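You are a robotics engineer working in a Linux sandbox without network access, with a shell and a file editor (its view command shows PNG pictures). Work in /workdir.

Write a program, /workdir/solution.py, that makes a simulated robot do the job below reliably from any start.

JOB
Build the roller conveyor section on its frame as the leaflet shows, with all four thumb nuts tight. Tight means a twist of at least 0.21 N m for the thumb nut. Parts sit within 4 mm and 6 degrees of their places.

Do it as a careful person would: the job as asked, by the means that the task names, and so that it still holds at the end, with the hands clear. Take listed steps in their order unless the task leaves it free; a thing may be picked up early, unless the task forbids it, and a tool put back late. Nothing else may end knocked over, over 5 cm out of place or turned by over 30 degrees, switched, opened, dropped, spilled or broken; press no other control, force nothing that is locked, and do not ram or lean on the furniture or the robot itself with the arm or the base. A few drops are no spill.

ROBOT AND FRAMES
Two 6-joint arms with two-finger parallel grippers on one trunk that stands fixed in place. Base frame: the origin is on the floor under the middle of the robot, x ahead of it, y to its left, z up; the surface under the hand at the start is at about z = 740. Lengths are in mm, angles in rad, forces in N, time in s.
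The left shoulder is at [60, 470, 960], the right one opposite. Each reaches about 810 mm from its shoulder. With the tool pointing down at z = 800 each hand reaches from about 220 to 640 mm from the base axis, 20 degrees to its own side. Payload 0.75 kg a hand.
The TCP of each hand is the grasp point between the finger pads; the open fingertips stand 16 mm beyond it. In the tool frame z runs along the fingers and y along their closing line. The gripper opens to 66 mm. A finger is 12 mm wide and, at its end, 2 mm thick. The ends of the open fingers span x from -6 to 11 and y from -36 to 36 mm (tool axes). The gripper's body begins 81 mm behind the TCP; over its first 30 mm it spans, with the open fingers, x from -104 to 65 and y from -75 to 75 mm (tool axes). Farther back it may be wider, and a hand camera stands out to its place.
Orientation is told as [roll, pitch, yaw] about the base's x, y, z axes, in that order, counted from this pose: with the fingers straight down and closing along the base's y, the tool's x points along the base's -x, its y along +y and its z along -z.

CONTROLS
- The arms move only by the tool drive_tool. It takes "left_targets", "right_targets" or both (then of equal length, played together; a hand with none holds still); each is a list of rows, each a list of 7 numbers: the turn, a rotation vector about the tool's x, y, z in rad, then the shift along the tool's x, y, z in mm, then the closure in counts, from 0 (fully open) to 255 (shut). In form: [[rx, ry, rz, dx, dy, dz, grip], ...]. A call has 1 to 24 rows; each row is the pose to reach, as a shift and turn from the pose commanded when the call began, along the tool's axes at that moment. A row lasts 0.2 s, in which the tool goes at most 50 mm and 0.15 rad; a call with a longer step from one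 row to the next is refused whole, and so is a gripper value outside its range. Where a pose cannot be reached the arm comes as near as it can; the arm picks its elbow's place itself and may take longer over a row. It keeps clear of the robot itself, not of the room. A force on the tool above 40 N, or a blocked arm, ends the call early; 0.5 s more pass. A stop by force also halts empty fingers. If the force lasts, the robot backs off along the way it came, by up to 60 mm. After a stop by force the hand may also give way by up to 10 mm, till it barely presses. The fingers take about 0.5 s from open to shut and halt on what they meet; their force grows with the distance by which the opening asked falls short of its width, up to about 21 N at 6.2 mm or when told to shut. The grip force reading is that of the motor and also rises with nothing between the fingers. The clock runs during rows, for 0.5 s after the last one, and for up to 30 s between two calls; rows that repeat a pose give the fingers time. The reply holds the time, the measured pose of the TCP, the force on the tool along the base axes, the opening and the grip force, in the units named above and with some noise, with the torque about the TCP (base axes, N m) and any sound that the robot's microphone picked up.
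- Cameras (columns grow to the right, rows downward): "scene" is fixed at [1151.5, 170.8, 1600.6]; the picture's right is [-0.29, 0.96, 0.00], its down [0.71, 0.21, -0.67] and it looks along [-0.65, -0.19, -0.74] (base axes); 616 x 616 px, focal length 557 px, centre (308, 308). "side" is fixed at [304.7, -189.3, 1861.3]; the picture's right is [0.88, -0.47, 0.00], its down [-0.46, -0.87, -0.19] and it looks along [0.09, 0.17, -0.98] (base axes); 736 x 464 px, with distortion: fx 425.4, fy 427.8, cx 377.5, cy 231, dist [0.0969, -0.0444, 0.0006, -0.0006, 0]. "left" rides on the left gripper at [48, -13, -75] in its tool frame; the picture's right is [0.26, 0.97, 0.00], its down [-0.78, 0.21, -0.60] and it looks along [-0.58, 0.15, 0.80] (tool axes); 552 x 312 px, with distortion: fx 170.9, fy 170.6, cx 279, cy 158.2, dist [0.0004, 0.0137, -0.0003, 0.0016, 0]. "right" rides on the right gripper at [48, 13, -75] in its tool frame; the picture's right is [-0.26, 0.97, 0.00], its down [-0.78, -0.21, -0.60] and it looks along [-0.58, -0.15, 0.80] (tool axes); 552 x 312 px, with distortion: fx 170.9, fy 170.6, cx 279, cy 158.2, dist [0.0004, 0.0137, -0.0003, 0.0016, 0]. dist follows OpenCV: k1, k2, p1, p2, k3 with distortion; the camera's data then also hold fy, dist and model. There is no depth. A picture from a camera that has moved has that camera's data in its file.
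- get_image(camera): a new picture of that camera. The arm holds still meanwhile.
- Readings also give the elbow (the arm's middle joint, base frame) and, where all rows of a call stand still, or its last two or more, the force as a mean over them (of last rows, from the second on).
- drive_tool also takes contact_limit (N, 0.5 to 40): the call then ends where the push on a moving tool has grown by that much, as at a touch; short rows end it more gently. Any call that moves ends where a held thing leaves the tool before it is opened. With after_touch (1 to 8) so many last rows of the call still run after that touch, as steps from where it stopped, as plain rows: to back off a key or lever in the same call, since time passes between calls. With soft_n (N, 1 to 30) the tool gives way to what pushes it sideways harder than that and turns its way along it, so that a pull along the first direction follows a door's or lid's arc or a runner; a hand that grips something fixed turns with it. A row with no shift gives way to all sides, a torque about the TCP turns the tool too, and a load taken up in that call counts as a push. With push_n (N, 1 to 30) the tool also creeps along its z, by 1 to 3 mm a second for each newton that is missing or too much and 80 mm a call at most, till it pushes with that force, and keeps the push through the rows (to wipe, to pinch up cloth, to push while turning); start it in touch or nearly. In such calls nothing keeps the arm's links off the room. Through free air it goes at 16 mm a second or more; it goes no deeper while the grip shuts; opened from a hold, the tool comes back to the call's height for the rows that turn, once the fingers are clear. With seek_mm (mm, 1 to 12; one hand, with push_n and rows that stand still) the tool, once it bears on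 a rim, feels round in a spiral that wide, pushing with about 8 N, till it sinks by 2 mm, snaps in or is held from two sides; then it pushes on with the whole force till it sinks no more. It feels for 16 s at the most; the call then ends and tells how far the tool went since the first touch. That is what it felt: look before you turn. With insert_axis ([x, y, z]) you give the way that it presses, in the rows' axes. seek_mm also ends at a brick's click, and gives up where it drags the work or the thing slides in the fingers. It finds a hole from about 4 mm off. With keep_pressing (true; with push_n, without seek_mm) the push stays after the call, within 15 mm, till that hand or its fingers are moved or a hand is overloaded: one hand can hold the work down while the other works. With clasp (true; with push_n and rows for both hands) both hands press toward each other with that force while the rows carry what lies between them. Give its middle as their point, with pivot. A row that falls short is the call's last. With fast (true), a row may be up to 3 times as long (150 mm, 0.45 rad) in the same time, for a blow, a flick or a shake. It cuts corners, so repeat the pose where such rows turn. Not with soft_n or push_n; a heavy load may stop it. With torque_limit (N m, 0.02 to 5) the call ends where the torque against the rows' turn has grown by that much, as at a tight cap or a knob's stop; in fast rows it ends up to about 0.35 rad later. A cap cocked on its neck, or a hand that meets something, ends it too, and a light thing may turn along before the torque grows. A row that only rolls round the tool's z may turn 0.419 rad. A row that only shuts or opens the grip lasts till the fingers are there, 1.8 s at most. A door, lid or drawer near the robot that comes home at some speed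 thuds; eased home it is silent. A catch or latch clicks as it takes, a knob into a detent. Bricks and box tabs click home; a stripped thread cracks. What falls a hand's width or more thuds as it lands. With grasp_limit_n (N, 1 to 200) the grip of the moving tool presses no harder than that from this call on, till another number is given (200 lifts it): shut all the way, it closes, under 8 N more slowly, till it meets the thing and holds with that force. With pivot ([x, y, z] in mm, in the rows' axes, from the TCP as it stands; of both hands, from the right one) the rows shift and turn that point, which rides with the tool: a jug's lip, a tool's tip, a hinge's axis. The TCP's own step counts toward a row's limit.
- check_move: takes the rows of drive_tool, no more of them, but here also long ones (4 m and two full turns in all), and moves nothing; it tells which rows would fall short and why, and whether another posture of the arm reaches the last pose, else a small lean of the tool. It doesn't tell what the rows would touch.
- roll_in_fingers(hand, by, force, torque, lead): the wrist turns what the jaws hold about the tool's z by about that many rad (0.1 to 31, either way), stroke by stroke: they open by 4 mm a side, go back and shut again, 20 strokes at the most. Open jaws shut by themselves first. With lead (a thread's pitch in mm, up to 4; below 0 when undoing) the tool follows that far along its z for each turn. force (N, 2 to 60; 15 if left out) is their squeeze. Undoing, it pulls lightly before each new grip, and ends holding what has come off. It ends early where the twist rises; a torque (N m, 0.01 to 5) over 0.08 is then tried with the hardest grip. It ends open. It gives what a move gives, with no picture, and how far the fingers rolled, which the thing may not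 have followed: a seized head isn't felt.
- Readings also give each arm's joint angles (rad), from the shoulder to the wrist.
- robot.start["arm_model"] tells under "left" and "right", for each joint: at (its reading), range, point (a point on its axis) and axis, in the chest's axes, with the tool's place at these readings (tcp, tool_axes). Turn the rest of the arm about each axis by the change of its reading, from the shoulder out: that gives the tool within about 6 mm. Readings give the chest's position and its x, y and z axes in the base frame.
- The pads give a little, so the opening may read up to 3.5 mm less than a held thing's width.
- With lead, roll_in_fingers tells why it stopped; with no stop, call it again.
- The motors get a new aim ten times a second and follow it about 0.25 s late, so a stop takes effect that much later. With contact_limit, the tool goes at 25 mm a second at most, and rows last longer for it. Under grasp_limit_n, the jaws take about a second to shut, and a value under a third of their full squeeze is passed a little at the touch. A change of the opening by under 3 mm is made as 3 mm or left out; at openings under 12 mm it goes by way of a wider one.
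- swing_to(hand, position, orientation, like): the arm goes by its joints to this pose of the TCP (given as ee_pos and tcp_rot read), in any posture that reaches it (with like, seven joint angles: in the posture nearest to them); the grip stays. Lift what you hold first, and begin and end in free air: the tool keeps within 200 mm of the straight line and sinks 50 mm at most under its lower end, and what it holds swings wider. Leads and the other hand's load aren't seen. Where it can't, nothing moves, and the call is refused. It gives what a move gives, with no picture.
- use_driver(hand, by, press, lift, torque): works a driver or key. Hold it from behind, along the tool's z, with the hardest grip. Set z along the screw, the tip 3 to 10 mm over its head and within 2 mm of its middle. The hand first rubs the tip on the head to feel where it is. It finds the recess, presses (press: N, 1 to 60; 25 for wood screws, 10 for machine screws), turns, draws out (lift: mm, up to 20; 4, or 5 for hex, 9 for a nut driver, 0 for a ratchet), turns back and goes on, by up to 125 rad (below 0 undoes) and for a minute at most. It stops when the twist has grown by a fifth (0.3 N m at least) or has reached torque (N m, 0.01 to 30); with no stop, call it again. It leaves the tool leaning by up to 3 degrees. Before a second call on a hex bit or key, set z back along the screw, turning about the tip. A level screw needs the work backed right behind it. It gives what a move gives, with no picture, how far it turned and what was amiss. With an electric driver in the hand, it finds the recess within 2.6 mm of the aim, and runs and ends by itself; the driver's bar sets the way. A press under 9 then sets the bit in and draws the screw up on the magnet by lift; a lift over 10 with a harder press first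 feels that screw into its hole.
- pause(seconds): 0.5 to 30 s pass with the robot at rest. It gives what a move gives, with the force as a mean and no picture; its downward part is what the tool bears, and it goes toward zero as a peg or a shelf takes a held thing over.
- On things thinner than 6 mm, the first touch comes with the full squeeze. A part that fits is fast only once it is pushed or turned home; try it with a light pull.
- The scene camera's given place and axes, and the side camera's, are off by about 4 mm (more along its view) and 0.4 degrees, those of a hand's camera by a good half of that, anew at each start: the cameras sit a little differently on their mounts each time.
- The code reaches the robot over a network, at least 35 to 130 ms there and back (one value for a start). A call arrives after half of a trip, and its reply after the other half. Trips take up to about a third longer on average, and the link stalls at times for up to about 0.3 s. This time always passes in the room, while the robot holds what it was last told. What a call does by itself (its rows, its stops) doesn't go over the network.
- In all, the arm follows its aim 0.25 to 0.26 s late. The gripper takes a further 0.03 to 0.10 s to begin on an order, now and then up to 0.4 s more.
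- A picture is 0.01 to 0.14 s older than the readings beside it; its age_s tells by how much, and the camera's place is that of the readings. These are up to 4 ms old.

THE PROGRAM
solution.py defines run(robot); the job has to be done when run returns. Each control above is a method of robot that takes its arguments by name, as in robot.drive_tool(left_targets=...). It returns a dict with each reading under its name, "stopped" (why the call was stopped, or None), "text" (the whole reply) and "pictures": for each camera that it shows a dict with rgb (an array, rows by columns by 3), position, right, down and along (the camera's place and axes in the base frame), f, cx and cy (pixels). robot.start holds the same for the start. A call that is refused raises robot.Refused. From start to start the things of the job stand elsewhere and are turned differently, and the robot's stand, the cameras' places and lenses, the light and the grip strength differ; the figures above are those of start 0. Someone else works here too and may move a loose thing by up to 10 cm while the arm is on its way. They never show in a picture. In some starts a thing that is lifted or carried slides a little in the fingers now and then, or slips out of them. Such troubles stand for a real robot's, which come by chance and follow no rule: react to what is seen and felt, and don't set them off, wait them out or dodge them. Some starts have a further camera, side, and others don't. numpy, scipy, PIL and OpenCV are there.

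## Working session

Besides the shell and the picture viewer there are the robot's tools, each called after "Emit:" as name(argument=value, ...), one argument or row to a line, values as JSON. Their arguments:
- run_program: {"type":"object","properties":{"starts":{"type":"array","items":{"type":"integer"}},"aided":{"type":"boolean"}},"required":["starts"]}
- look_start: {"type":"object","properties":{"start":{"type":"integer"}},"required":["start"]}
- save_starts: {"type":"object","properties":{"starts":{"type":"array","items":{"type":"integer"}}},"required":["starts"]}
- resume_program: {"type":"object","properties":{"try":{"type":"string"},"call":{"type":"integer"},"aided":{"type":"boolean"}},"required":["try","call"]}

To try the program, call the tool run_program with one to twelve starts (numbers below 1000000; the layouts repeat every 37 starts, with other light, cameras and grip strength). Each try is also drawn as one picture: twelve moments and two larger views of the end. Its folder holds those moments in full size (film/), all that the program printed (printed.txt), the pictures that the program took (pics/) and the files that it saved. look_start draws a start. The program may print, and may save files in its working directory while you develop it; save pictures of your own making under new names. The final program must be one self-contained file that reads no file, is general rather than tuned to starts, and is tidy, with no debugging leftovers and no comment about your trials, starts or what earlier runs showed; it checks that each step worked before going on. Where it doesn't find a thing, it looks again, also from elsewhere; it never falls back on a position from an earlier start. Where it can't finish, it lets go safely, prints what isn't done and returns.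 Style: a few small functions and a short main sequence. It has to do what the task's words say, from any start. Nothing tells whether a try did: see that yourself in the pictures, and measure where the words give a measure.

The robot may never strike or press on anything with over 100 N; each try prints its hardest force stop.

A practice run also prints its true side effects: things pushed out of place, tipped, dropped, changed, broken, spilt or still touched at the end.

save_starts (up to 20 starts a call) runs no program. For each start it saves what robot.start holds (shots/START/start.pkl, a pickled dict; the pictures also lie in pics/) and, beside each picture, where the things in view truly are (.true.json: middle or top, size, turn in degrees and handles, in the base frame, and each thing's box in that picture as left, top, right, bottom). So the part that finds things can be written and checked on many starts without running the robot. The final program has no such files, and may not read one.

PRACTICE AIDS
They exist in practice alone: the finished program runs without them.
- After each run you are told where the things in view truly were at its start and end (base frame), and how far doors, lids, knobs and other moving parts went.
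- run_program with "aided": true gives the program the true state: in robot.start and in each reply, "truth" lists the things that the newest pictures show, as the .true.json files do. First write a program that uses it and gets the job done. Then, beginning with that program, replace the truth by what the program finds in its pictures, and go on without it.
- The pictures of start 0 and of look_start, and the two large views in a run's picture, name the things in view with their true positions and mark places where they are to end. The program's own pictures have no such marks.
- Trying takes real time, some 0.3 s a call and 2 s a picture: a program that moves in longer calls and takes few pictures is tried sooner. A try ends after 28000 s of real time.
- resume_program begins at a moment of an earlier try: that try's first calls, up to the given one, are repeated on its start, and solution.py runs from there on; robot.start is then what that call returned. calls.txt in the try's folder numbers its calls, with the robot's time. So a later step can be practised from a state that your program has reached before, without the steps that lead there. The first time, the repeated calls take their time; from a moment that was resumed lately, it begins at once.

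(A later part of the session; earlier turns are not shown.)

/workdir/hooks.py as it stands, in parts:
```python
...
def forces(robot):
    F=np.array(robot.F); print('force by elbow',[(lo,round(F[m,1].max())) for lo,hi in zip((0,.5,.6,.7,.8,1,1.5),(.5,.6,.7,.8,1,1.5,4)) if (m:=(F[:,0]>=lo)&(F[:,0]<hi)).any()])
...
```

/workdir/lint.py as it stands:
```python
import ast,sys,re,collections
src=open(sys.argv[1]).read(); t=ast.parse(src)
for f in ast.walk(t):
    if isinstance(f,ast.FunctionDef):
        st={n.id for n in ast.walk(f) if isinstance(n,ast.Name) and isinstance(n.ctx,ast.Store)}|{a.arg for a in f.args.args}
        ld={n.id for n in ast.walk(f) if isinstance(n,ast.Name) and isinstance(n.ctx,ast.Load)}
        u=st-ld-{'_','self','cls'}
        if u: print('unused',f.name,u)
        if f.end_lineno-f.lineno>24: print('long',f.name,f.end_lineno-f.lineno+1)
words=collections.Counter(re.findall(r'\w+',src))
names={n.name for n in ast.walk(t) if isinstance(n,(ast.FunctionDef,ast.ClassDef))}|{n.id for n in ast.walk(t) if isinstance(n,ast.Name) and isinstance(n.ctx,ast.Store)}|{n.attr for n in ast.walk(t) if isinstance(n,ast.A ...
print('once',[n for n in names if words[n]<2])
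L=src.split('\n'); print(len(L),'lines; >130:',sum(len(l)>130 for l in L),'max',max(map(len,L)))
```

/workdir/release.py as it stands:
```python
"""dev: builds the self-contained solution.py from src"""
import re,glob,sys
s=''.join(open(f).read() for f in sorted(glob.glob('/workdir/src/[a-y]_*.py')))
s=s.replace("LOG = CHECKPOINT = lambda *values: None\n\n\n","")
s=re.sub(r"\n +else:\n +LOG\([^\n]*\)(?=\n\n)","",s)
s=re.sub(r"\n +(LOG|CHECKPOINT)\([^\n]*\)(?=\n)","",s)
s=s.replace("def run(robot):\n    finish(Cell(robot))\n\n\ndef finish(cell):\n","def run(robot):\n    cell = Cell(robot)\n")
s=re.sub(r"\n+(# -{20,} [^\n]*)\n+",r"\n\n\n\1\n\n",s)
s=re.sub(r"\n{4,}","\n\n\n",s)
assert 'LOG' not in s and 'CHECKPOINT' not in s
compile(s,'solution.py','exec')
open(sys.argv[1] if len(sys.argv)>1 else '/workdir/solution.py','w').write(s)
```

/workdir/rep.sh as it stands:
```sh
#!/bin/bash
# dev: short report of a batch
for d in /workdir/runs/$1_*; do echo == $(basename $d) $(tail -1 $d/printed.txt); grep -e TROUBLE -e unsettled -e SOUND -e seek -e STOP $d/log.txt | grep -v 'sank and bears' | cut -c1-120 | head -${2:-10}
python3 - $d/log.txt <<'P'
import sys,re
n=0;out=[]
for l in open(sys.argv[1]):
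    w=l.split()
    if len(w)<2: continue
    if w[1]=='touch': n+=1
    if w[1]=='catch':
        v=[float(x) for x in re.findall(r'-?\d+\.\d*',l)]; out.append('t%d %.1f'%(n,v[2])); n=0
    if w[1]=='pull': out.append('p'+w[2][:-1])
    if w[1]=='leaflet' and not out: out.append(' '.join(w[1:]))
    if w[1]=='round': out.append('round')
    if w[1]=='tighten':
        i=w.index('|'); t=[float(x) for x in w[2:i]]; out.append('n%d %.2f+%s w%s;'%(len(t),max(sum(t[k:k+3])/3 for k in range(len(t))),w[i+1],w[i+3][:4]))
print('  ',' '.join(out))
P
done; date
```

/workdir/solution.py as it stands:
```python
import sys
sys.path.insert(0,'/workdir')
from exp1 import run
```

Emit:
run_program(
  starts=[157,158,159,160,161,162,163,164,165,166,167,168],
)

```text
start 157: the program ran to its end; ended at 1485 s after 872 calls; force stops 0; side effects: none; picture: runs/072_start157/film.png
truly, at the start (base frame, mm): steel roller middle [343.0, 295.0, 761.0], turned 0.0 degrees; steel roller middle [451.0, 295.0, 761.0], turned 180.0 degrees; steel roller middle [499.0, 295.0, 761.0], turned 0.0 degrees; brake roller middle [395.0, 295.0, 761.0], turned 0.0 degrees; steel roller middle [603.0, 295.0, 761.0], turned 0.0 degrees; brake roller middle [551.0, 295.0, 761.0], turned 0.0 degrees; end stop middle [520.0, -365.0, 789.0], turned -90.0 degrees; guide bar middle [459.0, -219.0, 748.0], turned 4.0 degrees; guide bar middle [471.0, -304.0, 748.0], turned -5.0 degrees; thumb nut middle [311.0, 106.0, 748.0], turned 157.0 degrees; thumb nut middle [326.0, 25.0, 748.0], turned 10.0 degrees; thumb nut middle [294.0, -71.0, 748.0], turned 68.0 degrees; thumb nut middle [340.0, -141.0, 748.0], turned -170.0 degrees; conveyor frame middle [500.0, 0.0, 777.0],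 turned -90.0 degrees; conveyor leaflet middle [762.0, 2.0, 873.0], turned -88.0 degrees
truly, at the end (base frame, mm): steel roller middle [501.0, 33.0, 780.0], turned 90.0 degrees; steel roller middle [501.0, 84.0, 780.0], turned -90.0 degrees; steel roller middle [498.0, -66.0, 780.0], turned -90.0 degrees; brake roller middle [499.0, -117.0, 780.0], turned -90.0 degrees; steel roller middle [500.0, 133.0, 780.0], turned 90.0 degrees; brake roller middle [499.0, -17.0, 780.0], turned 90.0 degrees; end stop middle [497.0, -153.0, 791.0], turned -91.0 degrees; guide bar middle [411.0, -1.0, 796.0], turned -90.0 degrees; guide bar middle [588.0, -2.0, 796.0], turned -90.0 degrees; thumb nut middle [411.0, 109.0, 812.0], turned -63.0 degrees; thumb nut middle [589.0, 108.0, 812.0], turned 147.0 degrees; thumb nut middle [588.0, -112.0, 812.0], turned -157.0 degrees; thumb nut middle [410.0, -111.0, 812.0], turned 12.0 degrees
calls 872 cpu 60

start 158: the program ran to its end; ended at 1473 s after 879 calls; force stops 0; side effects: none; picture: runs/072_start158/film.png
truly, at the start (base frame, mm): steel roller middle [293.0, 395.0, 761.0], turned 0.0 degrees; steel roller middle [401.0, 395.0, 761.0], turned 180.0 degrees; steel roller middle [449.0, 395.0, 761.0], turned 0.0 degrees; brake roller middle [345.0, 395.0, 761.0], turned 0.0 degrees; steel roller middle [553.0, 395.0, 761.0], turned 0.0 degrees; brake roller middle [501.0, 395.0, 761.0], turned 0.0 degrees; end stop middle [470.0, -265.0, 789.0], turned -90.0 degrees; guide bar middle [483.0, -393.0, 748.0], turned -154.0 degrees; guide bar middle [429.0, -184.0, 748.0], turned -4.0 degrees; thumb nut middle [594.0, 146.0, 748.0], turned -176.0 degrees; thumb nut middle [296.0, 49.0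, 748.0], turned 87.0 degrees; thumb nut middle [301.0, 175.0, 748.0], turned 5.0 degrees; thumb nut middle [341.0, -121.0, 748.0], turned -74.0 degrees; conveyor frame middle [450.0, 100.0, 777.0], turned -90.0 degrees; conveyor leaflet middle [739.0, 124.0, 873.0], turned -86.0 degrees
truly, at the end (base frame, mm): steel roller middle [450.0, 233.0, 780.0], turned 90.0 degrees; steel roller middle [450.0, 133.0, 780.0], turned -90.0 degrees; steel roller middle [448.0, 33.0, 780.0], turned 90.0 degrees; brake roller middle [449.0, 83.0, 780.0], turned 90.0 degrees; steel roller middle [450.0, 183.0, 780.0], turned 90.0 degrees; brake roller middle [448.0, -17.0, 780.0], turned 90.0 degrees; end stop middle [447.0, -54.0, 791.0], turned -90.0 degrees; guide bar middle [538.0, 100.0, 796.0], turned 90.0 degrees; guide bar middle [360.0, 100.0, 796.0], turned -90.0 degrees; thumb nut middle [538.0, 209.0, 812.0], turned -126.0 degrees; thumb nut middle [537.0, -11.0, 812.0], turned -162.0 degrees; thumb nut middle [360.0, 209.0, 812.0], turned 113.0 degrees; thumb nut middle [359.0, -11.0, 812.0], turned 89.0 degrees
calls 879 cpu 56

start 159: the program ran to its end; ended at 1617 s after 1006 calls; force stops 1, the hardest at 40 N; side effects: none; picture: runs/072_start159/film.png
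truly, at the start (base frame, mm): steel roller middle [343.0, 345.0, 761.0], turned 0.0 degrees; steel roller middle [451.0, 345.0, 761.0], turned 180.0 degrees; steel roller middle [499.0, 345.0, 761.0], turned 0.0 degrees; brake roller middle [395.0, 345.0, 761.0], turned 0.0 degrees; steel roller middle [603.0, 345.0, 761.0], turned 0.0 degrees; brake roller middle [551.0, 345.0, 761.0], turned 0.0 degrees; end stop middle [520.0, -315.0, 789.0], turned -90.0 degrees; guide bar middle [448.0, -169.0, 748.0], turned 1.0 degrees; guide bar middle [481.0, -252.0, 748.0], turned -10.0 degrees; thumb nut middle [302.0, 133.0, 748.0], turned 35.0 degrees; thumb nut middle [283.0, 205.0, 748.0], turned -16.0 degrees; thumb nut middle [353.0, -35.0, 748.0], turned -107.0 degrees; thumb nut middle [363.0, 120.0, 748.0], turned 3.0 degrees; conveyor frame middle [500.0, 50.0, 777.0], turned -90.0 degrees
truly, at the end (base frame, mm): steel roller middle [498.0, 83.0, 780.0], turned 90.0 degrees; steel roller middle [500.0, 134.0, 780.0], turned -90.0 degrees; steel roller middle [498.0, -17.0, 780.0], turned 90.0 degrees; brake roller middle [500.0, -67.0, 780.0], turned 90.0 degrees; steel roller middle [501.0, 183.0, 780.0], turned 90.0 degrees; brake roller middle [498.0, 33.0, 780.0], turned 90.0 degrees; end stop middle [499.0, -103.0, 791.0], turned -90.0 degrees; guide bar middle [411.0, 49.0, 796.0], turned -90.0 degrees; guide bar middle [587.0, 48.0, 796.0], turned -90.0 degrees; thumb nut middle [588.0, 159.0, 812.0], turned -153.0 degrees; thumb nut middle [410.0, 159.0, 812.0], turned 108.0 degrees; thumb nut middle [588.0, -61.0, 812.0], turned 57.0 degrees; thumb nut middle [410.0, -61.0, 812.0], turned 90.0 degrees
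Setback: the arms were stopped: stopped in row 6 (right hand): the force on the tool passed its limit at 40 N (the readings are from after the stop); the commanded pose is now the measured one
calls 1006 cpu 62

start 160: the program ran to its end; ended at 1582 s after 899 calls; force stops 0; side effects: none; picture: runs/072_start160/film.png
truly, at the start (base frame, mm): steel roller middle [343.0, 345.0, 761.0], turned 0.0 degrees; steel roller middle [451.0, 345.0, 761.0], turned 180.0 degrees; steel roller middle [499.0, 345.0, 761.0], turned 0.0 degrees; brake roller middle [395.0, 345.0, 761.0], turned 0.0 degrees; steel roller middle [603.0, 345.0, 761.0], turned 0.0 degrees; brake roller middle [551.0, 345.0, 761.0], turned 0.0 degrees; end stop middle [520.0, -315.0, 789.0], turned -90.0 degrees; guide bar middle [421.0, -179.0, 748.0], turned 10.0 degrees; guide bar middle [477.0, -274.0, 748.0], turned 179.0 degrees; thumb nut middle [361.0, 95.0, 748.0], turned 112.0 degrees; thumb nut middle [298.0, 107.0, 748.0], turned -121.0 degrees; thumb nut middle [343.0, 28.0, 748.0], turned -88.0 degrees; thumb nut middle [417.0, -334.0, 748.0], turned 72.0 degrees; conveyor frame middle [500.0, 50.0, 777.0], turned -90.0 degrees; conveyor leaflet middle [746.0, -65.0, 873.0], turned -89.0 degrees
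truly, at the end (base frame, mm): steel roller middle [498.0, 84.0, 780.0], turned 90.0 degrees; steel roller middle [500.0, 135.0, 780.0], turned -90.0 degrees; steel roller middle [497.0, -16.0, 780.0], turned 90.0 degrees; brake roller middle [498.0, -66.0, 780.0], turned 90.0 degrees; steel roller middle [498.0, 184.0, 780.0], turned 90.0 degrees; brake roller middle [499.0, 34.0, 780.0], turned 90.0 degrees; end stop middle [497.0, -102.0, 791.0], turned -90.0 degrees; guide bar middle [410.0, 50.0, 796.0], turned -90.0 degrees; guide bar middle [588.0, 50.0, 796.0], turned -90.0 degrees; thumb nut middle [588.0, 160.0, 812.0], turned -129.0 degrees; thumb nut middle [410.0, 160.0, 812.0], turned 42.0 degrees; thumb nut middle [587.0, -60.0, 812.0], turned 17.0 degrees; thumb nut middle [409.0, -60.0, 812.0], turned -91.0 degrees
Setback: the thumb nut has been moved
calls 899 cpu 74

start 161: the program ran to its end; ended at 1466 s after 855 calls; force stops 0; side effects: none; picture: runs/072_start161/film.png
truly, at the start (base frame, mm): steel roller middle [443.0, 345.0, 761.0], turned 0.0 degrees; steel roller middle [551.0, 345.0, 761.0], turned 180.0 degrees; steel roller middle [599.0, 345.0, 761.0], turned 0.0 degrees; brake roller middle [495.0, 345.0, 761.0], turned 0.0 degrees; steel roller middle [703.0, 345.0, 761.0], turned 0.0 degrees; brake roller middle [651.0, 345.0, 761.0], turned 0.0 degrees; end stop middle [620.0, -315.0, 789.0], turned -90.0 degrees; guide bar middle [614.0, -166.0, 748.0], turned 0.0 degrees; guide bar middle [731.0, -242.0, 748.0], turned -5.0 degrees; thumb nut middle [396.0, -185.0, 748.0], turned -95.0 degrees; thumb nut middle [393.0, -33.0, 748.0], turned 177.0 degrees; thumb nut middle [428.0,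 207.0, 748.0], turned 99.0 degrees; thumb nut middle [445.0, 41.0, 748.0], turned 26.0 degrees; conveyor frame middle [600.0, 50.0, 777.0], turned -90.0 degrees
truly, at the end (base frame, mm): steel roller middle [600.0, 84.0, 780.0], turned 90.0 degrees; steel roller middle [600.0, 135.0, 780.0], turned -90.0 degrees; steel roller middle [600.0, -16.0, 780.0], turned 90.0 degrees; brake roller middle [599.0, -66.0, 780.0], turned 90.0 degrees; steel roller middle [599.0, 184.0, 780.0], turned -90.0 degrees; brake roller middle [599.0, 35.0, 780.0], turned -90.0 degrees; end stop middle [599.0, -102.0, 791.0], turned -90.0 degrees; guide bar middle [511.0, 50.0, 796.0], turned 90.0 degrees; guide bar middle [688.0, 50.0, 796.0], turned 90.0 degrees; thumb nut middle [510.0, -61.0, 812.0], turned 59.0 degrees; thumb nut middle [688.0, -61.0, 812.0], turned -70.0 degrees; thumb nut middle [510.0, 159.0, 812.0], turned -132.0 degrees; thumb nut middle [688.0, 159.0, 812.0], turned 171.0 degrees
calls 855 cpu 56

start 162: the program ran to its end; ended at 1543 s after 911 calls; force stops 0; side effects: none; picture: runs/072_start162/film.png
truly, at the start (base frame, mm): steel roller middle [393.0, 295.0, 761.0], turned 0.0 degrees; steel roller middle [501.0, 295.0, 761.0], turned 180.0 degrees; steel roller middle [549.0, 295.0, 761.0], turned 0.0 degrees; brake roller middle [445.0, 295.0, 761.0], turned 0.0 degrees; steel roller middle [653.0, 295.0, 761.0], turned 0.0 degrees; brake roller middle [601.0, 295.0, 761.0], turned 0.0 degrees; end stop middle [570.0, -365.0, 789.0], turned -90.0 degrees; guide bar middle [606.0, -225.0, 748.0], turned 1.0 degrees; guide bar middle [579.0, -292.0, 748.0], turned -177.0 degrees; thumb nut middle [405.0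, -36.0, 748.0], turned 78.0 degrees; thumb nut middle [339.0, 268.0, 748.0], turned -82.0 degrees; thumb nut middle [384.0, 154.0, 748.0], turned 126.0 degrees; thumb nut middle [386.0, 27.0, 748.0], turned -170.0 degrees; conveyor frame middle [550.0, 0.0, 777.0], turned -90.0 degrees
truly, at the end (base frame, mm): steel roller middle [549.0, 34.0, 780.0], turned 90.0 degrees; steel roller middle [550.0, 85.0, 780.0], turned -90.0 degrees; steel roller middle [548.0, -65.0, 780.0], turned -90.0 degrees; brake roller middle [549.0, -115.0, 780.0], turned -90.0 degrees; steel roller middle [550.0, 135.0, 780.0], turned -90.0 degrees; brake roller middle [550.0, -15.0, 780.0], turned 90.0 degrees; end stop middle [548.0, -152.0, 791.0], turned -90.0 degrees; guide bar middle [461.0, 0.0, 796.0], turned 90.0 degrees; guide bar middle [639.0, 1.0, 796.0], turned 90.0 degrees; thumb nut middle [460.0, -110.0, 812.0], turned -135.0 degrees; thumb nut middle [460.0, 110.0, 812.0], turned 56.0 degrees; thumb nut middle [638.0, 110.0, 812.0], turned -96.0 degrees; thumb nut middle [638.0, -110.0, 812.0], turned 9.0 degrees
calls 911 cpu 63

start 163: the program ran to its end; ended at 1576 s after 979 calls; force stops 0; side effects: none; picture: runs/072_start163/film.png
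truly, at the start (base frame, mm): steel roller middle [393.0, 395.0, 761.0], turned 0.0 degrees; steel roller middle [501.0, 395.0, 761.0], turned 180.0 degrees; steel roller middle [549.0, 395.0, 761.0], turned 0.0 degrees; brake roller middle [445.0, 395.0, 761.0], turned 0.0 degrees; steel roller middle [653.0, 395.0, 761.0], turned 0.0 degrees; brake roller middle [601.0, 395.0, 761.0], turned 0.0 degrees; end stop middle [570.0, -265.0, 789.0], turned -90.0 degrees; guide bar middle [522.0, -125.0, 748.0], turned -1.0 degrees; guide bar middle [490.0, -198.0, 748.0], turned 3.0 degrees; thumb nut middle [375.0, 251.0, 748.0], turned -30.0 degrees; thumb nut middle [354.0, 45.0, 748.0], turned -94.0 degrees; thumb nut middle [379.0, 130.0, 748.0], turned 93.0 degrees; thumb nut middle [361.0, -24.0, 748.0], turned -106.0 degrees; conveyor frame middle [550.0, 100.0, 777.0], turned -90.0 degrees
truly, at the end (base frame, mm): steel roller middle [549.0, 134.0, 780.0], turned 90.0 degrees; steel roller middle [549.0, 184.0, 780.0], turned -90.0 degrees; steel roller middle [548.0, 34.0, 780.0], turned 90.0 degrees; brake roller middle [546.0, -16.0, 780.0], turned 90.0 degrees; steel roller middle [549.0, 234.0, 780.0], turned 90.0 degrees; brake roller middle [547.0, 84.0, 780.0], turned 90.0 degrees; end stop middle [548.0, -53.0, 791.0], turned -90.0 degrees; guide bar middle [460.0, 100.0, 796.0], turned 90.0 degrees; guide bar middle [638.0, 99.0, 796.0], turned 90.0 degrees; thumb nut middle [460.0, 209.0, 812.0], turned 81.0 degrees; thumb nut middle [637.0, -11.0, 812.0], turned 78.0 degrees; thumb nut middle [638.0, 209.0, 812.0], turned -125.0 degrees; thumb nut middle [459.0, -11.0, 812.0], turned 6.0 degrees
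calls 979 cpu 56

start 164: the program ran to its end; ended at 1507 s after 912 calls; force stops 0; side effects: none; picture: runs/072_start164/film.png
truly, at the start (base frame, mm): steel roller middle [443.0, 395.0, 761.0], turned 0.0 degrees; steel roller middle [551.0, 395.0, 761.0], turned 180.0 degrees; steel roller middle [599.0, 395.0, 761.0], turned 0.0 degrees; brake roller middle [495.0, 395.0, 761.0], turned 0.0 degrees; steel roller middle [703.0, 395.0, 761.0], turned 0.0 degrees; brake roller middle [651.0, 395.0, 761.0], turned 0.0 degrees; end stop middle [620.0, -265.0, 789.0], turned -90.0 degrees; guide bar middle [544.0, -149.0, 748.0], turned 6.0 degrees; guide bar middle [579.0, -332.0, 748.0], turned -176.0 degrees; thumb nut middle [441.0, 174.0, 748.0], turned -88.0 degrees; thumb nut middle [410.0, 33.0, 748.0], turned 15.0 degrees; thumb nut middle [374.0, 273.0, 748.0], turned 35.0 degrees; thumb nut middle [423.0, -54.0, 748.0], turned -39.0 degrees; conveyor frame middle [600.0, 100.0, 777.0], turned -90.0 degrees
truly, at the end (base frame, mm): steel roller middle [600.0, 134.0, 780.0], turned 90.0 degrees; steel roller middle [601.0, 185.0, 780.0], turned -90.0 degrees; steel roller middle [599.0, 34.0, 780.0], turned 90.0 degrees; brake roller middle [598.0, -16.0, 780.0], turned 90.0 degrees; steel roller middle [601.0, 235.0, 780.0], turned -90.0 degrees; brake roller middle [600.0, 84.0, 780.0], turned 90.0 degrees; end stop middle [597.0, -52.0, 791.0], turned -90.0 degrees; guide bar middle [511.0, 101.0, 796.0], turned 90.0 degrees; guide bar middle [689.0, 100.0, 796.0], turned 90.0 degrees; thumb nut middle [689.0, 210.0, 812.0], turned 56.0 degrees; thumb nut middle [687.0, -10.0, 812.0], turned 172.0 degrees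; thumb nut middle [511.0, 210.0, 812.0], turned 142.0 degrees; thumb nut middle [509.0, -10.0, 812.0], turned 105.0 degrees
calls 912 cpu 56

start 165: the program ran to its end; ended at 1487 s after 893 calls; force stops 0; side effects: none; picture: runs/072_start165/film.png
truly, at the start (base frame, mm): steel roller middle [393.0, 295.0, 761.0], turned 0.0 degrees; steel roller middle [501.0, 295.0, 761.0], turned 180.0 degrees; steel roller middle [549.0, 295.0, 761.0], turned 0.0 degrees; brake roller middle [445.0, 295.0, 761.0], turned 0.0 degrees; steel roller middle [653.0, 295.0, 761.0], turned 0.0 degrees; brake roller middle [601.0, 295.0, 761.0], turned 0.0 degrees; end stop middle [570.0, -365.0, 789.0], turned -90.0 degrees; guide bar middle [603.0, -234.0, 748.0], turned -3.0 degrees; guide bar middle [479.0, -318.0, 748.0], turned 4.0 degrees; thumb nut middle [386.0, 101.0, 748.0], turned -139.0 degrees; thumb nut middle [395.0, 163.0, 748.0], turned 48.0 degrees; thumb nut middle [395.0, -90.0, 748.0], turned 165.0 degrees; thumb nut middle [402.0, -230.0, 748.0], turned -65.0 degrees; conveyor frame middle [550.0, 0.0, 777.0], turned -90.0 degrees
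truly, at the end (base frame, mm): steel roller middle [548.0, 33.0, 780.0], turned 90.0 degrees; steel roller middle [548.0, 83.0, 780.0], turned -90.0 degrees; steel roller middle [549.0, -66.0, 780.0], turned -90.0 degrees; brake roller middle [547.0, -117.0, 780.0], turned 90.0 degrees; steel roller middle [548.0, 134.0, 780.0], turned -90.0 degrees; brake roller middle [549.0, -17.0, 780.0], turned 90.0 degrees; end stop middle [550.0, -153.0, 791.0], turned -90.0 degrees; guide bar middle [460.0, -2.0, 796.0], turned -90.0 degrees; guide bar middle [639.0, -1.0, 796.0], turned -90.0 degrees; thumb nut middle [638.0, 109.0, 812.0], turned -6.0 degrees; thumb nut middle [460.0, 109.0, 812.0], turned 180.0 degrees; thumb nut middle [638.0, -111.0, 812.0], turned -61.0 degrees; thumb nut middle [460.0, -111.0, 812.0], turned 93.0 degrees
calls 893 cpu 60

start 166: the program ran to its end; ended at 1660 s after 1027 calls; force stops 0; side effects: none; picture: runs/072_start166/film.png
truly, at the start (base frame, mm): steel roller middle [393.0, 295.0, 761.0], turned 0.0 degrees; steel roller middle [501.0, 295.0, 761.0], turned 180.0 degrees; steel roller middle [549.0, 295.0, 761.0], turned 0.0 degrees; brake roller middle [445.0, 295.0, 761.0], turned 0.0 degrees; steel roller middle [653.0, 295.0, 761.0], turned 0.0 degrees; brake roller middle [601.0, 295.0, 761.0], turned 0.0 degrees; end stop middle [570.0, -365.0, 789.0], turned -90.0 degrees; guide bar middle [651.0, -228.0, 748.0], turned 171.0 degrees; guide bar middle [531.0, -469.0, 748.0], turned 23.0 degrees; thumb nut middle [377.0, 99.0, 748.0], turned -151.0 degrees; thumb nut middle [372.0, -24.0, 748.0], turned 149.0 degrees; thumb nut middle [356.0, 155.0, 748.0], turned 94.0 degrees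; thumb nut middle [384.0, -129.0, 748.0], turned 51.0 degrees; conveyor frame middle [550.0, 0.0, 777.0], turned -90.0 degrees
truly, at the end (base frame, mm): steel roller middle [548.0, 34.0, 780.0], turned 90.0 degrees; steel roller middle [550.0, 85.0, 780.0], turned -90.0 degrees; steel roller middle [549.0, -66.0, 780.0], turned 90.0 degrees; brake roller middle [546.0, -116.0, 780.0], turned 90.0 degrees; steel roller middle [549.0, 135.0, 780.0], turned -90.0 degrees; brake roller middle [548.0, -16.0, 780.0], turned 90.0 degrees; end stop middle [548.0, -153.0, 791.0], turned -90.0 degrees; guide bar middle [460.0, 1.0, 796.0], turned -90.0 degrees; guide bar middle [638.0, 0.0, 796.0], turned -90.0 degrees; thumb nut middle [638.0, 110.0, 812.0], turned -5.0 degrees; thumb nut middle [637.0, -110.0, 812.0], turned -95.0 degrees; thumb nut middle [460.0, 110.0, 812.0], turned -145.0 degrees; thumb nut middle [459.0, -110.0, 812.0], turned 28.0 degrees
Setback: the right arm was stopped: stopped in row 6 (right hand): the held thing left the tool; the commanded pose is now the measured one
Setback: the guide bar has been moved
calls 1027 cpu 80

start 167: the program ran to its end; ended at 1529 s after 883 calls; force stops 0; side effects: none; picture: runs/072_start167/film.png
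truly, at the start (base frame, mm): steel roller middle [393.0, 295.0, 761.0], turned 0.0 degrees; steel roller middle [501.0, 295.0, 761.0], turned 180.0 degrees; steel roller middle [549.0, 295.0, 761.0], turned 0.0 degrees; brake roller middle [445.0, 295.0, 761.0], turned 0.0 degrees; steel roller middle [653.0, 295.0, 761.0], turned 0.0 degrees; brake roller middle [601.0, 295.0, 761.0], turned 0.0 degrees; end stop middle [570.0, -365.0, 789.0], turned -90.0 degrees; guide bar middle [534.0, -215.0, 748.0], turned 0.0 degrees; guide bar middle [609.0, -308.0, 748.0], turned 4.0 degrees; thumb nut middle [412.0, 68.0, 748.0], turned 167.0 degrees; thumb nut middle [374.0, -114.0, 748.0], turned -50.0 degrees; thumb nut middle [407.0, 2.0, 748.0], turned -84.0 degrees; thumb nut middle [351.0, 33.0, 748.0], turned -37.0 degrees; conveyor frame middle [550.0, 0.0, 777.0], turned -90.0 degrees
truly, at the end (base frame, mm): steel roller middle [549.0, 34.0, 780.0], turned 90.0 degrees; steel roller middle [550.0, 85.0, 780.0], turned -90.0 degrees; steel roller middle [547.0, -65.0, 780.0], turned 90.0 degrees; brake roller middle [546.0, -114.0, 780.0], turned -90.0 degrees; steel roller middle [549.0, 135.0, 780.0], turned -90.0 degrees; brake roller middle [549.0, -16.0, 780.0], turned 90.0 degrees; end stop middle [548.0, -151.0, 791.0], turned -90.0 degrees; guide bar middle [460.0, 1.0, 796.0], turned -90.0 degrees; guide bar middle [637.0, -1.0, 796.0], turned -90.0 degrees; thumb nut middle [460.0, 110.0, 812.0], turned -120.0 degrees; thumb nut middle [637.0, -110.0, 812.0], turned 75.0 degrees; thumb nut middle [459.0, -110.0, 812.0], turned 44.0 degrees; thumb nut middle [638.0, 110.0, 812.0], turned 121.0 degrees
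calls 883 cpu 60

start 168: the program ran to its end; ended at 1511 s after 874 calls; force stops 0; side effects: none; picture: runs/072_start168/film.png
truly, at the start (base frame, mm): steel roller middle [393.0, 295.0, 761.0], turned 0.0 degrees; steel roller middle [501.0, 295.0, 761.0], turned 180.0 degrees; steel roller middle [549.0, 295.0, 761.0], turned 0.0 degrees; brake roller middle [445.0, 295.0, 761.0], turned 0.0 degrees; steel roller middle [653.0, 295.0, 761.0], turned 0.0 degrees; brake roller middle [601.0, 295.0, 761.0], turned 0.0 degrees; end stop middle [570.0, -365.0, 789.0], turned -90.0 degrees; guide bar middle [549.0, -228.0, 748.0], turned -1.0 degrees; guide bar middle [562.0, -305.0, 748.0], turned 8.0 degrees; thumb nut middle [408.0, -81.0, 748.0], turned -5.0 degrees; thumb nut middle [398.0, -161.0, 748.0], turned -50.0 degrees; thumb nut middle [400.0, 3.0, 748.0], turned -19.0 degrees; thumb nut middle [364.0, 67.0, 748.0], turned -175.0 degrees; conveyor frame middle [550.0, 0.0, 777.0], turned -90.0 degrees
truly, at the end (base frame, mm): steel roller middle [549.0, 34.0, 780.0], turned 90.0 degrees; steel roller middle [550.0, 84.0, 780.0], turned -90.0 degrees; steel roller middle [549.0, -66.0, 780.0], turned 90.0 degrees; brake roller middle [548.0, -115.0, 780.0], turned -90.0 degrees; steel roller middle [549.0, 134.0, 780.0], turned 90.0 degrees; brake roller middle [549.0, -16.0, 780.0], turned 90.0 degrees; end stop middle [549.0, -152.0, 791.0], turned -90.0 degrees; guide bar middle [459.0, -1.0, 796.0], turned -90.0 degrees; guide bar middle [639.0, 0.0, 796.0], turned -90.0 degrees; thumb nut middle [638.0, -110.0, 812.0], turned 156.0 degrees; thumb nut middle [460.0, -110.0, 812.0], turned 110.0 degrees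; thumb nut middle [638.0, 110.0, 812.0], turned 173.0 degrees; thumb nut middle [460.0, 110.0, 812.0], turned -51.0 degrees
calls 874 cpu 59
```

```bash
cd /workdir && ./rep.sh 072 | cut -c1-330; for d in runs/072_*; do echo $d $(grep ' slide ' $d/log.txt | tail -8 | cut -d' ' -f1 | tr '\n' ' '); done; grep -B8 -A12 'passed its limit' runs/072_start159/log.txt | cut -c1-140 | head -50
```

```text
== 072_start157 calls 872 cpu 60
   leaflet [765.5 1.4] 2.07 250.00 p-2.3 t3 6.2 p6.9 n14 0.32+0.00 w28.2; p-1.3 t3 6.6 p7.2 n13 0.38+0.02 w28.2; p-0.4 t3 6.2 p6.2 n16 0.35+0.00 w28.2; p0.1 t3 6.0 p5.5 n12 0.36+0.02 w28.2;
== 072_start158 calls 879 cpu 56
   leaflet [736.2 125.5] 4.47 200.00 p-0.8 t3 6.2 p6.4 n14 0.38+0.01 w28.2; p-1.1 t3 6.3 p7.7 n12 0.39+0.04 w28.2; p-1.1 t3 6.5 p5.8 n15 0.35+0.01 w28.2; p-1.0 t3 6.2 p7.8 n14 0.36+0.00 w28.2;
== 072_start159 calls 1006 cpu 62
912 STOP drive_tool stopped in row 6 (right hand): the force on the tool passed its limit at 40 N (the reading
912 TROUBLE the arms were stopped: stopped in row 6 (right hand): the force on the tool passed its limit at 40 N (the re
   leaflet [787.9 151.5] -6.69 250.00 p-2.6 t4 6.4 p6.8 n12 0.35+0.03 w27.9; p-0.5 t4 6.2 p7.3 n11 0.30+0.04 w28.7; p0.0 t4 6.1 p6.7 n12 0.35+0.04 w28.5; p0.5 t3 6.6 p7.5 n12 0.37+0.03 w27.9;
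== 072_start160 calls 899 cpu 74
130 TROUBLE the thumb nut has been moved
   leaflet [748.1 -62.9] 2.55 250.00 p-1.0 t3 6.1 p6.9 n14 0.35+0.04 w28.1; p0.1 t3 6.1 p6.6 n12 0.36+0.03 w28.1; p2.2 t3 6.1 p6.4 n13 0.32+0.03 w28.1; p0.4 t3 6.3 p3.9 n13 0.37+0.03 w28.1;
== 072_start161 calls 855 cpu 56
411 seek [-1.4 -1.9 -1.2]
   leaflet [896.2 172.7] 11.59 350.00 round p-0.3 t3 6.5 p6.4 n14 0.37+0.05 w28.1; p-0.9 t3 6.4 p3.9 n13 0.31+0.02 w28.1; p-0.5 t3 6.5 p7.6 n13 0.34+0.00 w28.1; p-1.4 t3 6.2 p4.6 n14 0.40+0.03 w28.1;
== 072_start162 calls 911 cpu 63
   leaflet [846.8 37.5] 2.46 300.00 p-0.3 t3 7.1 p6.3 n16 0.34+0.03 w28.1; p0.1 t3 6.5 p7.6 n14 0.35+0.04 w28.1; p1.3 t3 6.0 p7.5 n13 0.36+0.02 w28.1; p-0.3 t3 6.6 p6.5 n13 0.34+0.00 w28.1;
== 072_start163 calls 979 cpu 56
   leaflet [810.6 26.2] -2.27 310.00 p-1.9 t3 6.4 p5.7 n14 0.35+0.05 w28.1; p0.1 t3 6.3 p7.6 n12 0.33+0.03 w28.1; p0.4 t3 6.7 p7.7 n12 0.34+-0.01 w28.7; p-1.4 t3 6.3 p7.7 n13 0.36+0.02 w28.1;
== 072_start164 calls 912 cpu 56
   leaflet [911.7 109.2] 20.20 350.00 p-1.4 t5 6.3 p6.1 n11 0.32+0.05 w28.9; p1.0 t3 6.2 p4.8 n12 0.38+0.02 w28.6; p-1.7 t3 6.0 p7.5 n18 0.41+0.03 w27.9; p0.4 t3 6.3 p7.3 n12 0.30+0.04 w27.9;
== 072_start165 calls 893 cpu 60
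   leaflet [797.8 77.6] 0.49 300.00 p-0.0 t4 5.1 p7.1 n14 0.34+0.02 w28.7; p0.2 t3 6.4 p7.7 n22 0.34+0.04 w28.3; p-0.8 t5 7.2 p6.9 n18 0.31+0.05 w28.8; p-0.8 t4 5.3 p5.0 n12 0.35+0.03 w28.3;
== 072_start166 calls 1027 cpu 80
204 unsettled left [ 0.7 -0.3  0.1 -0.2 -1.8 -3.2] [55.7 57.1 44.2  0.1  1.2  1. ] 0.00
482 STOP drive_tool stopped in row 6 (right hand): the held thing left the tool; the commanded pose is now the
482 TROUBLE the right arm was stopped: stopped in row 6 (right hand): the held thing left the tool; the commanded pose i
523 TROUBLE the guide bar has been moved
   leaflet [820.3 55.5] 2.54 290.00 round p0.1 t3 6.5 p6.0 n37 0.33+0.02 w28.9; p0.2 t3 6.3 p6.9 n15 0.29+0.03 w28.3; p-2.4 t4 6.1 p5.9 n19 0.32+0.03 w27.9; p-0.4 t3 5.7 p6.4 n20 0.29+0.04 w28.1;
== 072_start167 calls 883 cpu 60
   leaflet [824.6 40. ] -6.79 300.00 p0.1 t3 6.6 p6.5 n17 0.33+0.03 w27.9; p0.7 t3 6.1 p6.9 n13 0.36+0.04 w27.9; p0.3 t3 6.4 p6.2 n14 0.44+0.03 w27.9; p-0.4 t3 6.4 p7.0 n11 0.35+0.03 w27.9;
== 072_start168 calls 874 cpu 59
   leaflet [869.6 -31.3] -11.45 310.00 p-1.1 t3 6.3 p7.2 n13 0.35+0.00 w28.1; p-0.0 t3 6.6 p7.2 n13 0.32+0.03 w28.1; p-0.2 t11 6.4 p7.8 n11 0.34+0.05 w28.1; p-0.1 t3 6.2 p6.1 n14 0.36+0.04 w28.1;
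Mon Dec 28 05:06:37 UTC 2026
runs/072_start157 820 821 822 823 851 852 853 854
runs/072_start158 739 740 741 742 858 859 860 861
runs/072_start159 183 483 484 485 911 981 982 983
runs/072_start160 195 471 472 473 873 874 875 876
runs/072_start161 159 437 438 439 834 835 836 837
runs/072_start162 456 763 764 765 885 886 887 888
runs/072_start163 473 636 637 638 639 954 955 956
runs/072_start164 459 776 777 778 891 892 893 894
runs/072_start165 431 840 841 842 872 873 874 875
runs/072_start166 885 886 887 888 1006 1007 1008 1009
runs/072_start167 433 746 747 748 862 863 864 865
runs/072_start168 432 739 740 741 853 854 855 856
847 stroke 4.18 0.07 27.90 [ 0.5 -0.1  3.2]
853 stroke 3.07 0.03 28.30 [-0.1  0.   2.9]
858 stroke 1.95 0.01 28.90 [-1.   0.5  0.3]
864 stroke 0.84 0.06 27.90 [-0.7  0.6  1.2]
872 stroke 0.20 0.08 28.30 [-1.1  1.2  1.6]
889 tighten 0.00 0.00 0.00 -0.01 0.02 0.04 0.11 0.16 0.25 0.32 0.38 0.40 | 0.03 -1.47 27.90 [ 0.5 -0.1] 0.38
895 seated thumb nut 0.53 [-0.  -0.1  0.  -0.  -0.   0.1] [378.2 -29.8]
911 slide [502.2  52. ] [0.  0.  0.9 7.4 4.1 0. ] (32.90 33.10)
912 STOP drive_tool stopped in row 6 (right hand): the force on the tool passed its limit at 40 N (the reading
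912 TROUBLE the arms were stopped: stopped in row 6 (right hand): the force on the tool passed its limit at 40 N (the readings are from afte
928 seated thumb nut 0.57 [ 0.1  0.1  0.   0.2 -0.4  0.3] [497.1  49.2]
928 seated thumb nut 0.00 [ 0. -0.  0. -0. -0. -0.] [497.1  49.2]
928 seated thumb nut 0.42 [-0.1  0.1 -0.   0.2  0.   0.1] [497.1  49.2]
928 seated steel roller 0.54 [-0.   0.6  0.1  1.   0.1  0.4] [497.1  49.2]
928 seated thumb nut 0.75 [-0.1  0.4  0.   1.   0.2 -0.5] [497.1  49.2]
928 seated guide bar 0.98 [-0.7  0.2 -0.   0.  -0.5  0.7] [497.1  49.2]
928 seated guide bar 0.82 [-0.2 -0.  -0.   0.   0.6 -0.7] [497.1  49.2]
928 seated steel roller 0.00 [ 0. -0.  0.  0.  0. -0.] [497.1  49.2]
928 seated steel roller 0.00 [ 0. -0.  0. -0.  0. -0.] [497.1  49.2]
928 seated brake roller 0.70 [-0.   0.5 -0.6 -1.4 -1.5 -1.3] [497.1  49.2]
928 seated brake roller 0.50 [-0.  -0.  -0.  -0.  -0.3  0.3] [497.1  49.2]
928 seated steel roller 0.89 [ 0.   0.5 -0.9 -0.4 -1.1 -0.7] [497.1  49.2]
```

```bash
cd /workdir && grep -E '^(90[89]|91[0-3]|98[1-4]) ' runs/072_start159/forces.txt | cut -c1-150; python3 - <<'P'
import glob,re,numpy as np
for d in sorted(glob.glob('/workdir/runs/07[12]_*')):
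    calls=[int(l.split()[0]) for l in open(d+'/log.txt') if ' slide ' in l]
    F={}
    for l in open(d+'/forces.txt'):
        n=int(l.split()[0])
        if n in calls:
            f=np.array(re.search(r'F \[([^\]]*)\]',l).group(1).split(),float); F.setdefault(n,[]).append(f)
    last=[n for n in calls if n>calls[-1]-6]
    print(d[-8:],'max all %.0f'%max(np.linalg.norm(f) for v in F.values() for f in v),'last',[ [round(np.linalg.norm(f)) for f in F[n]] for n in last], F[last[-1]])
P
```

```text
908 drive r 4 p [ 287. -212.  816.] F [2. 2. 4.] M [-0.1  0.3  0.2] w 65.7 q [ 0.68  0.2   2.3   0.65  0.51 -1.5 ]
909 drive r 5 p [ 285. -202.  792.] F [-4. -5.  3.] M [-0.   0.2  0.1] w 65.7 q [ 0.7   0.28  2.29  0.76  0.44 -1.6 ]
910 drive r 3 p [ 286. -202.  792.] F [ 0. -0. -0.] M [ 0.1 -0.  -0. ] w 32.9 q [ 0.7   0.28  2.29  0.76  0.44 -1.6 ]
911 drive l 23 p [408. 212. 796.] F [-17.   5.   2.] M [ 0.2 -0.7  0.1] w 32.9 q [ 0.48  0.48  1.9   0.58  0.68 -1.52]
911 drive r 23 p [ 400. -123.  790.] F [-20. -15.  11.] M [0.1 0.  0. ] w 33.1 q [ 0.67  0.6   1.68  0.46  0.73 -1.28]
912 drive l 6 p [411. 214. 796.] F [ 7. -1.  6.] M [ 0.3  0.  -0. ] w 32.9 q [ 0.47  0.48  1.9   0.57  0.69 -1.52]
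912 drive r 6 p [ 402. -121.  790.] F [-1. -0.  3.] M [ 0.1 -0.8 -0.3] w 33.2 q [ 0.68  0.62  1.65  0.44  0.75 -1.28]
913 drive l 2 p [411. 214. 796.] F [ 4. -1. -9.] M [ 0.1 -0.3  0.2] w 32.9 q [ 0.47  0.48  1.9   0.57  0.69 -1.52]
981 drive l 4 p [411. 214. 796.] F [  1.  -1. -14.] M [-0.2  0.6 -0.4] w 32.9 q [ 0.47  0.48  1.9   0.57  0.68 -1.52]
981 drive r 4 p [ 402. -122.  795.] F [-18. -12.   1.] M [-0.1 -0.6 -0.4] w 32.9 q [ 0.68  0.6   1.66  0.44  0.74 -1.25]
982 drive l 5 p [410. 215. 796.] F [  8.  -4. -12.] M [-0.1 -0.2 -0.2] w 32.9 q [ 0.47  0.48  1.9   0.58  0.68 -1.52]
982 drive r 5 p [ 405. -120.  794.] F [-21. -15.   3.] M [ 0.2 -0.6 -0.4] w 33.1 q [ 0.67  0.61  1.65  0.44  0.75 -1.27]
983 drive l 5 p [412. 214. 796.] F [-13.   5.  -2.] M [ 0.2 -0.1 -0.1] w 32.9 q [ 0.47  0.48  1.9   0.58  0.68 -1.51]
983 drive r 5 p [ 410. -121.  793.] F [-19. -12.   0.] M [ 0.1 -0.8 -0.3] w 32.9 q [ 0.66  0.62  1.63  0.44  0.76 -1.28]
984 drive l 4 p [412. 214. 795.] F [ 2.  0. 16.] M [ 0.2  0.2 -0.2] w 32.9 q [ 0.46  0.48  1.91  0.61  0.67 -1.55]
984 drive r 4 p [ 410. -121.  792.] F [11. 10. -7.] M [-0.1  0.4  0.3] w 32.9 q [ 0.66  0.61  1.66  0.47  0.71 -1.3 ]
start144 max all 30 last [[30, 21], [29, 26], [27, 25]] [array([-23.,  13.,   4.]), array([-21., -12.,   5.])]
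start146 max all 32 last [[22, 29], [20, 31], [20, 32], [22, 31]] [array([-20.,   8.,   6.]), array([-25., -17.,   6.])]
start147 max all 34 last [[32, 24], [31, 24], [33, 19], [34, 18]] [array([-27.,  20.,   6.]), array([-17.,  -5.,   3.])]
start148 max all 33 last [[14, 32], [19, 33], [15, 32], [18, 27]] [array([-16.,   8.,   2.]), array([-21., -16.,   4.])]
start149 max all 31 last [[26, 29], [25, 31], [24, 28], [25, 31]] [array([-23.,  10.,   2.]), array([-27., -14.,   4.])]
start150 max all 32 last [[31, 22], [32, 23], [31, 21], [31, 22]] [array([-25.,  17.,   5.]), array([-20.,  -8.,   3.])]
start151 max all 29 last [[21, 29], [21, 28], [22, 28], [21, 29]] [array([-18.,  10.,  -0.]), array([-23., -16.,   6.])]
start152 max all 32 last [[20, 21], [32, 18], [29, 23], [29, 22]] [array([-25.,  14.,   2.]), array([-21.,  -7.,   4.])]
start153 max all 31 last [[18, 31], [19, 27], [21, 29], [19, 27]] [array([-16.,  10.,   4.]), array([-23., -14.,   3.])]
start154 max all 30 last [[19, 25], [22, 30], [21, 29], [18, 26]] [array([-16.,   7.,   2.]), array([-22., -13.,   3.])]
start155 max all 31 last [[26, 28], [25, 27], [24, 25], [26, 31]] [array([-22.,  12.,   6.]), array([-26., -15.,   7.])]
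start156 max all 31 last [[30, 22], [31, 22], [30, 18], [27, 21]] [array([-24.,  13.,   1.]), array([-19.,  -8.,   2.])]
start157 max all 30 last [[22, 13], [11, 17], [21, 21], [19, 21]] [array([ 13.,  -9., -10.]), array([-17., -12.,   3.])]
start158 max all 31 last [[9, 31], [16, 31], [8, 25], [14, 31]] [array([  7.,  -4., -11.]), array([-21., -21.,   9.])]
start159 max all 27 last [[14, 22], [15, 26], [14, 22]] [array([-13.,   5.,  -2.]), array([-19., -12.,   0.])]
start160 max all 34 last [[18, 29], [16, 32], [19, 31], [17, 34]] [array([-15.,   6.,   4.]), array([-27., -18.,   9.])]
start161 max all 36 last [[22, 31], [21, 34], [21, 36], [21, 34]] [array([-20.,   7.,   1.]), array([-28., -19.,   6.])]
start162 max all 30 last [[28, 28], [21, 30], [27, 28], [25, 29]] [array([-22.,  12.,   3.]), array([-25., -13.,   6.])]
start163 max all 35 last [[16, 34], [20, 35], [20, 35]] [array([-18.,   7.,   4.]), array([-27., -21.,   7.])]
start164 max all 37 last [[21, 36], [20, 37], [24, 36], [21, 34]] [array([-19.,   9.,   2.]), array([-28., -18.,   4.])]
start165 max all 31 last [[13, 16], [11, 23], [6, 26], [13, 25]] [array([-12.,   4.,  -0.]), array([-19., -16.,   4.])]
start166 max all 30 last [[24, 19], [25, 30], [26, 27], [25, 29]] [array([-22.,  12.,   2.]), array([-26., -12.,   6.])]
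start167 max all 29 last [[28, 26], [29, 26], [29, 26], [27, 27]] [array([-23.,  14.,   5.]), array([-22., -14.,   7.])]
start168 max all 28 last [[27, 28], [27, 25], [25, 25], [22, 21]] [array([-19.,  11.,   3.]), array([-18.,  -9.,   4.])]
```

```bash
cd /workdir && python3 release.py && python3 lint.py solution.py | tail -2 && grep -n 'open(\|import \|pickle\|LOG\|print(' solution.py | grep -v 'set_fingers' && cp solution.py rel_d.py
```

```text
once ['run']
1988 lines; >130: 0 max 130
8:import collections
9:import itertools
11:import cv2
12:import numpy as np
13:from scipy.spatial.transform import Rotation
691:    def footprint(cls, x, y):
796:    def footprint(cls, x, y):
888:    scores = np.array([cv2.filter2D(chart, -1, kind.footprint(u * np.cos(a) + v * np.sin(a), v * np.cos(a) - u * np.sin(a)))
1971:        print('Setback:', trouble)
1986:            print('Not done:', '; '.join(undone) or 'the last look at the work')
```

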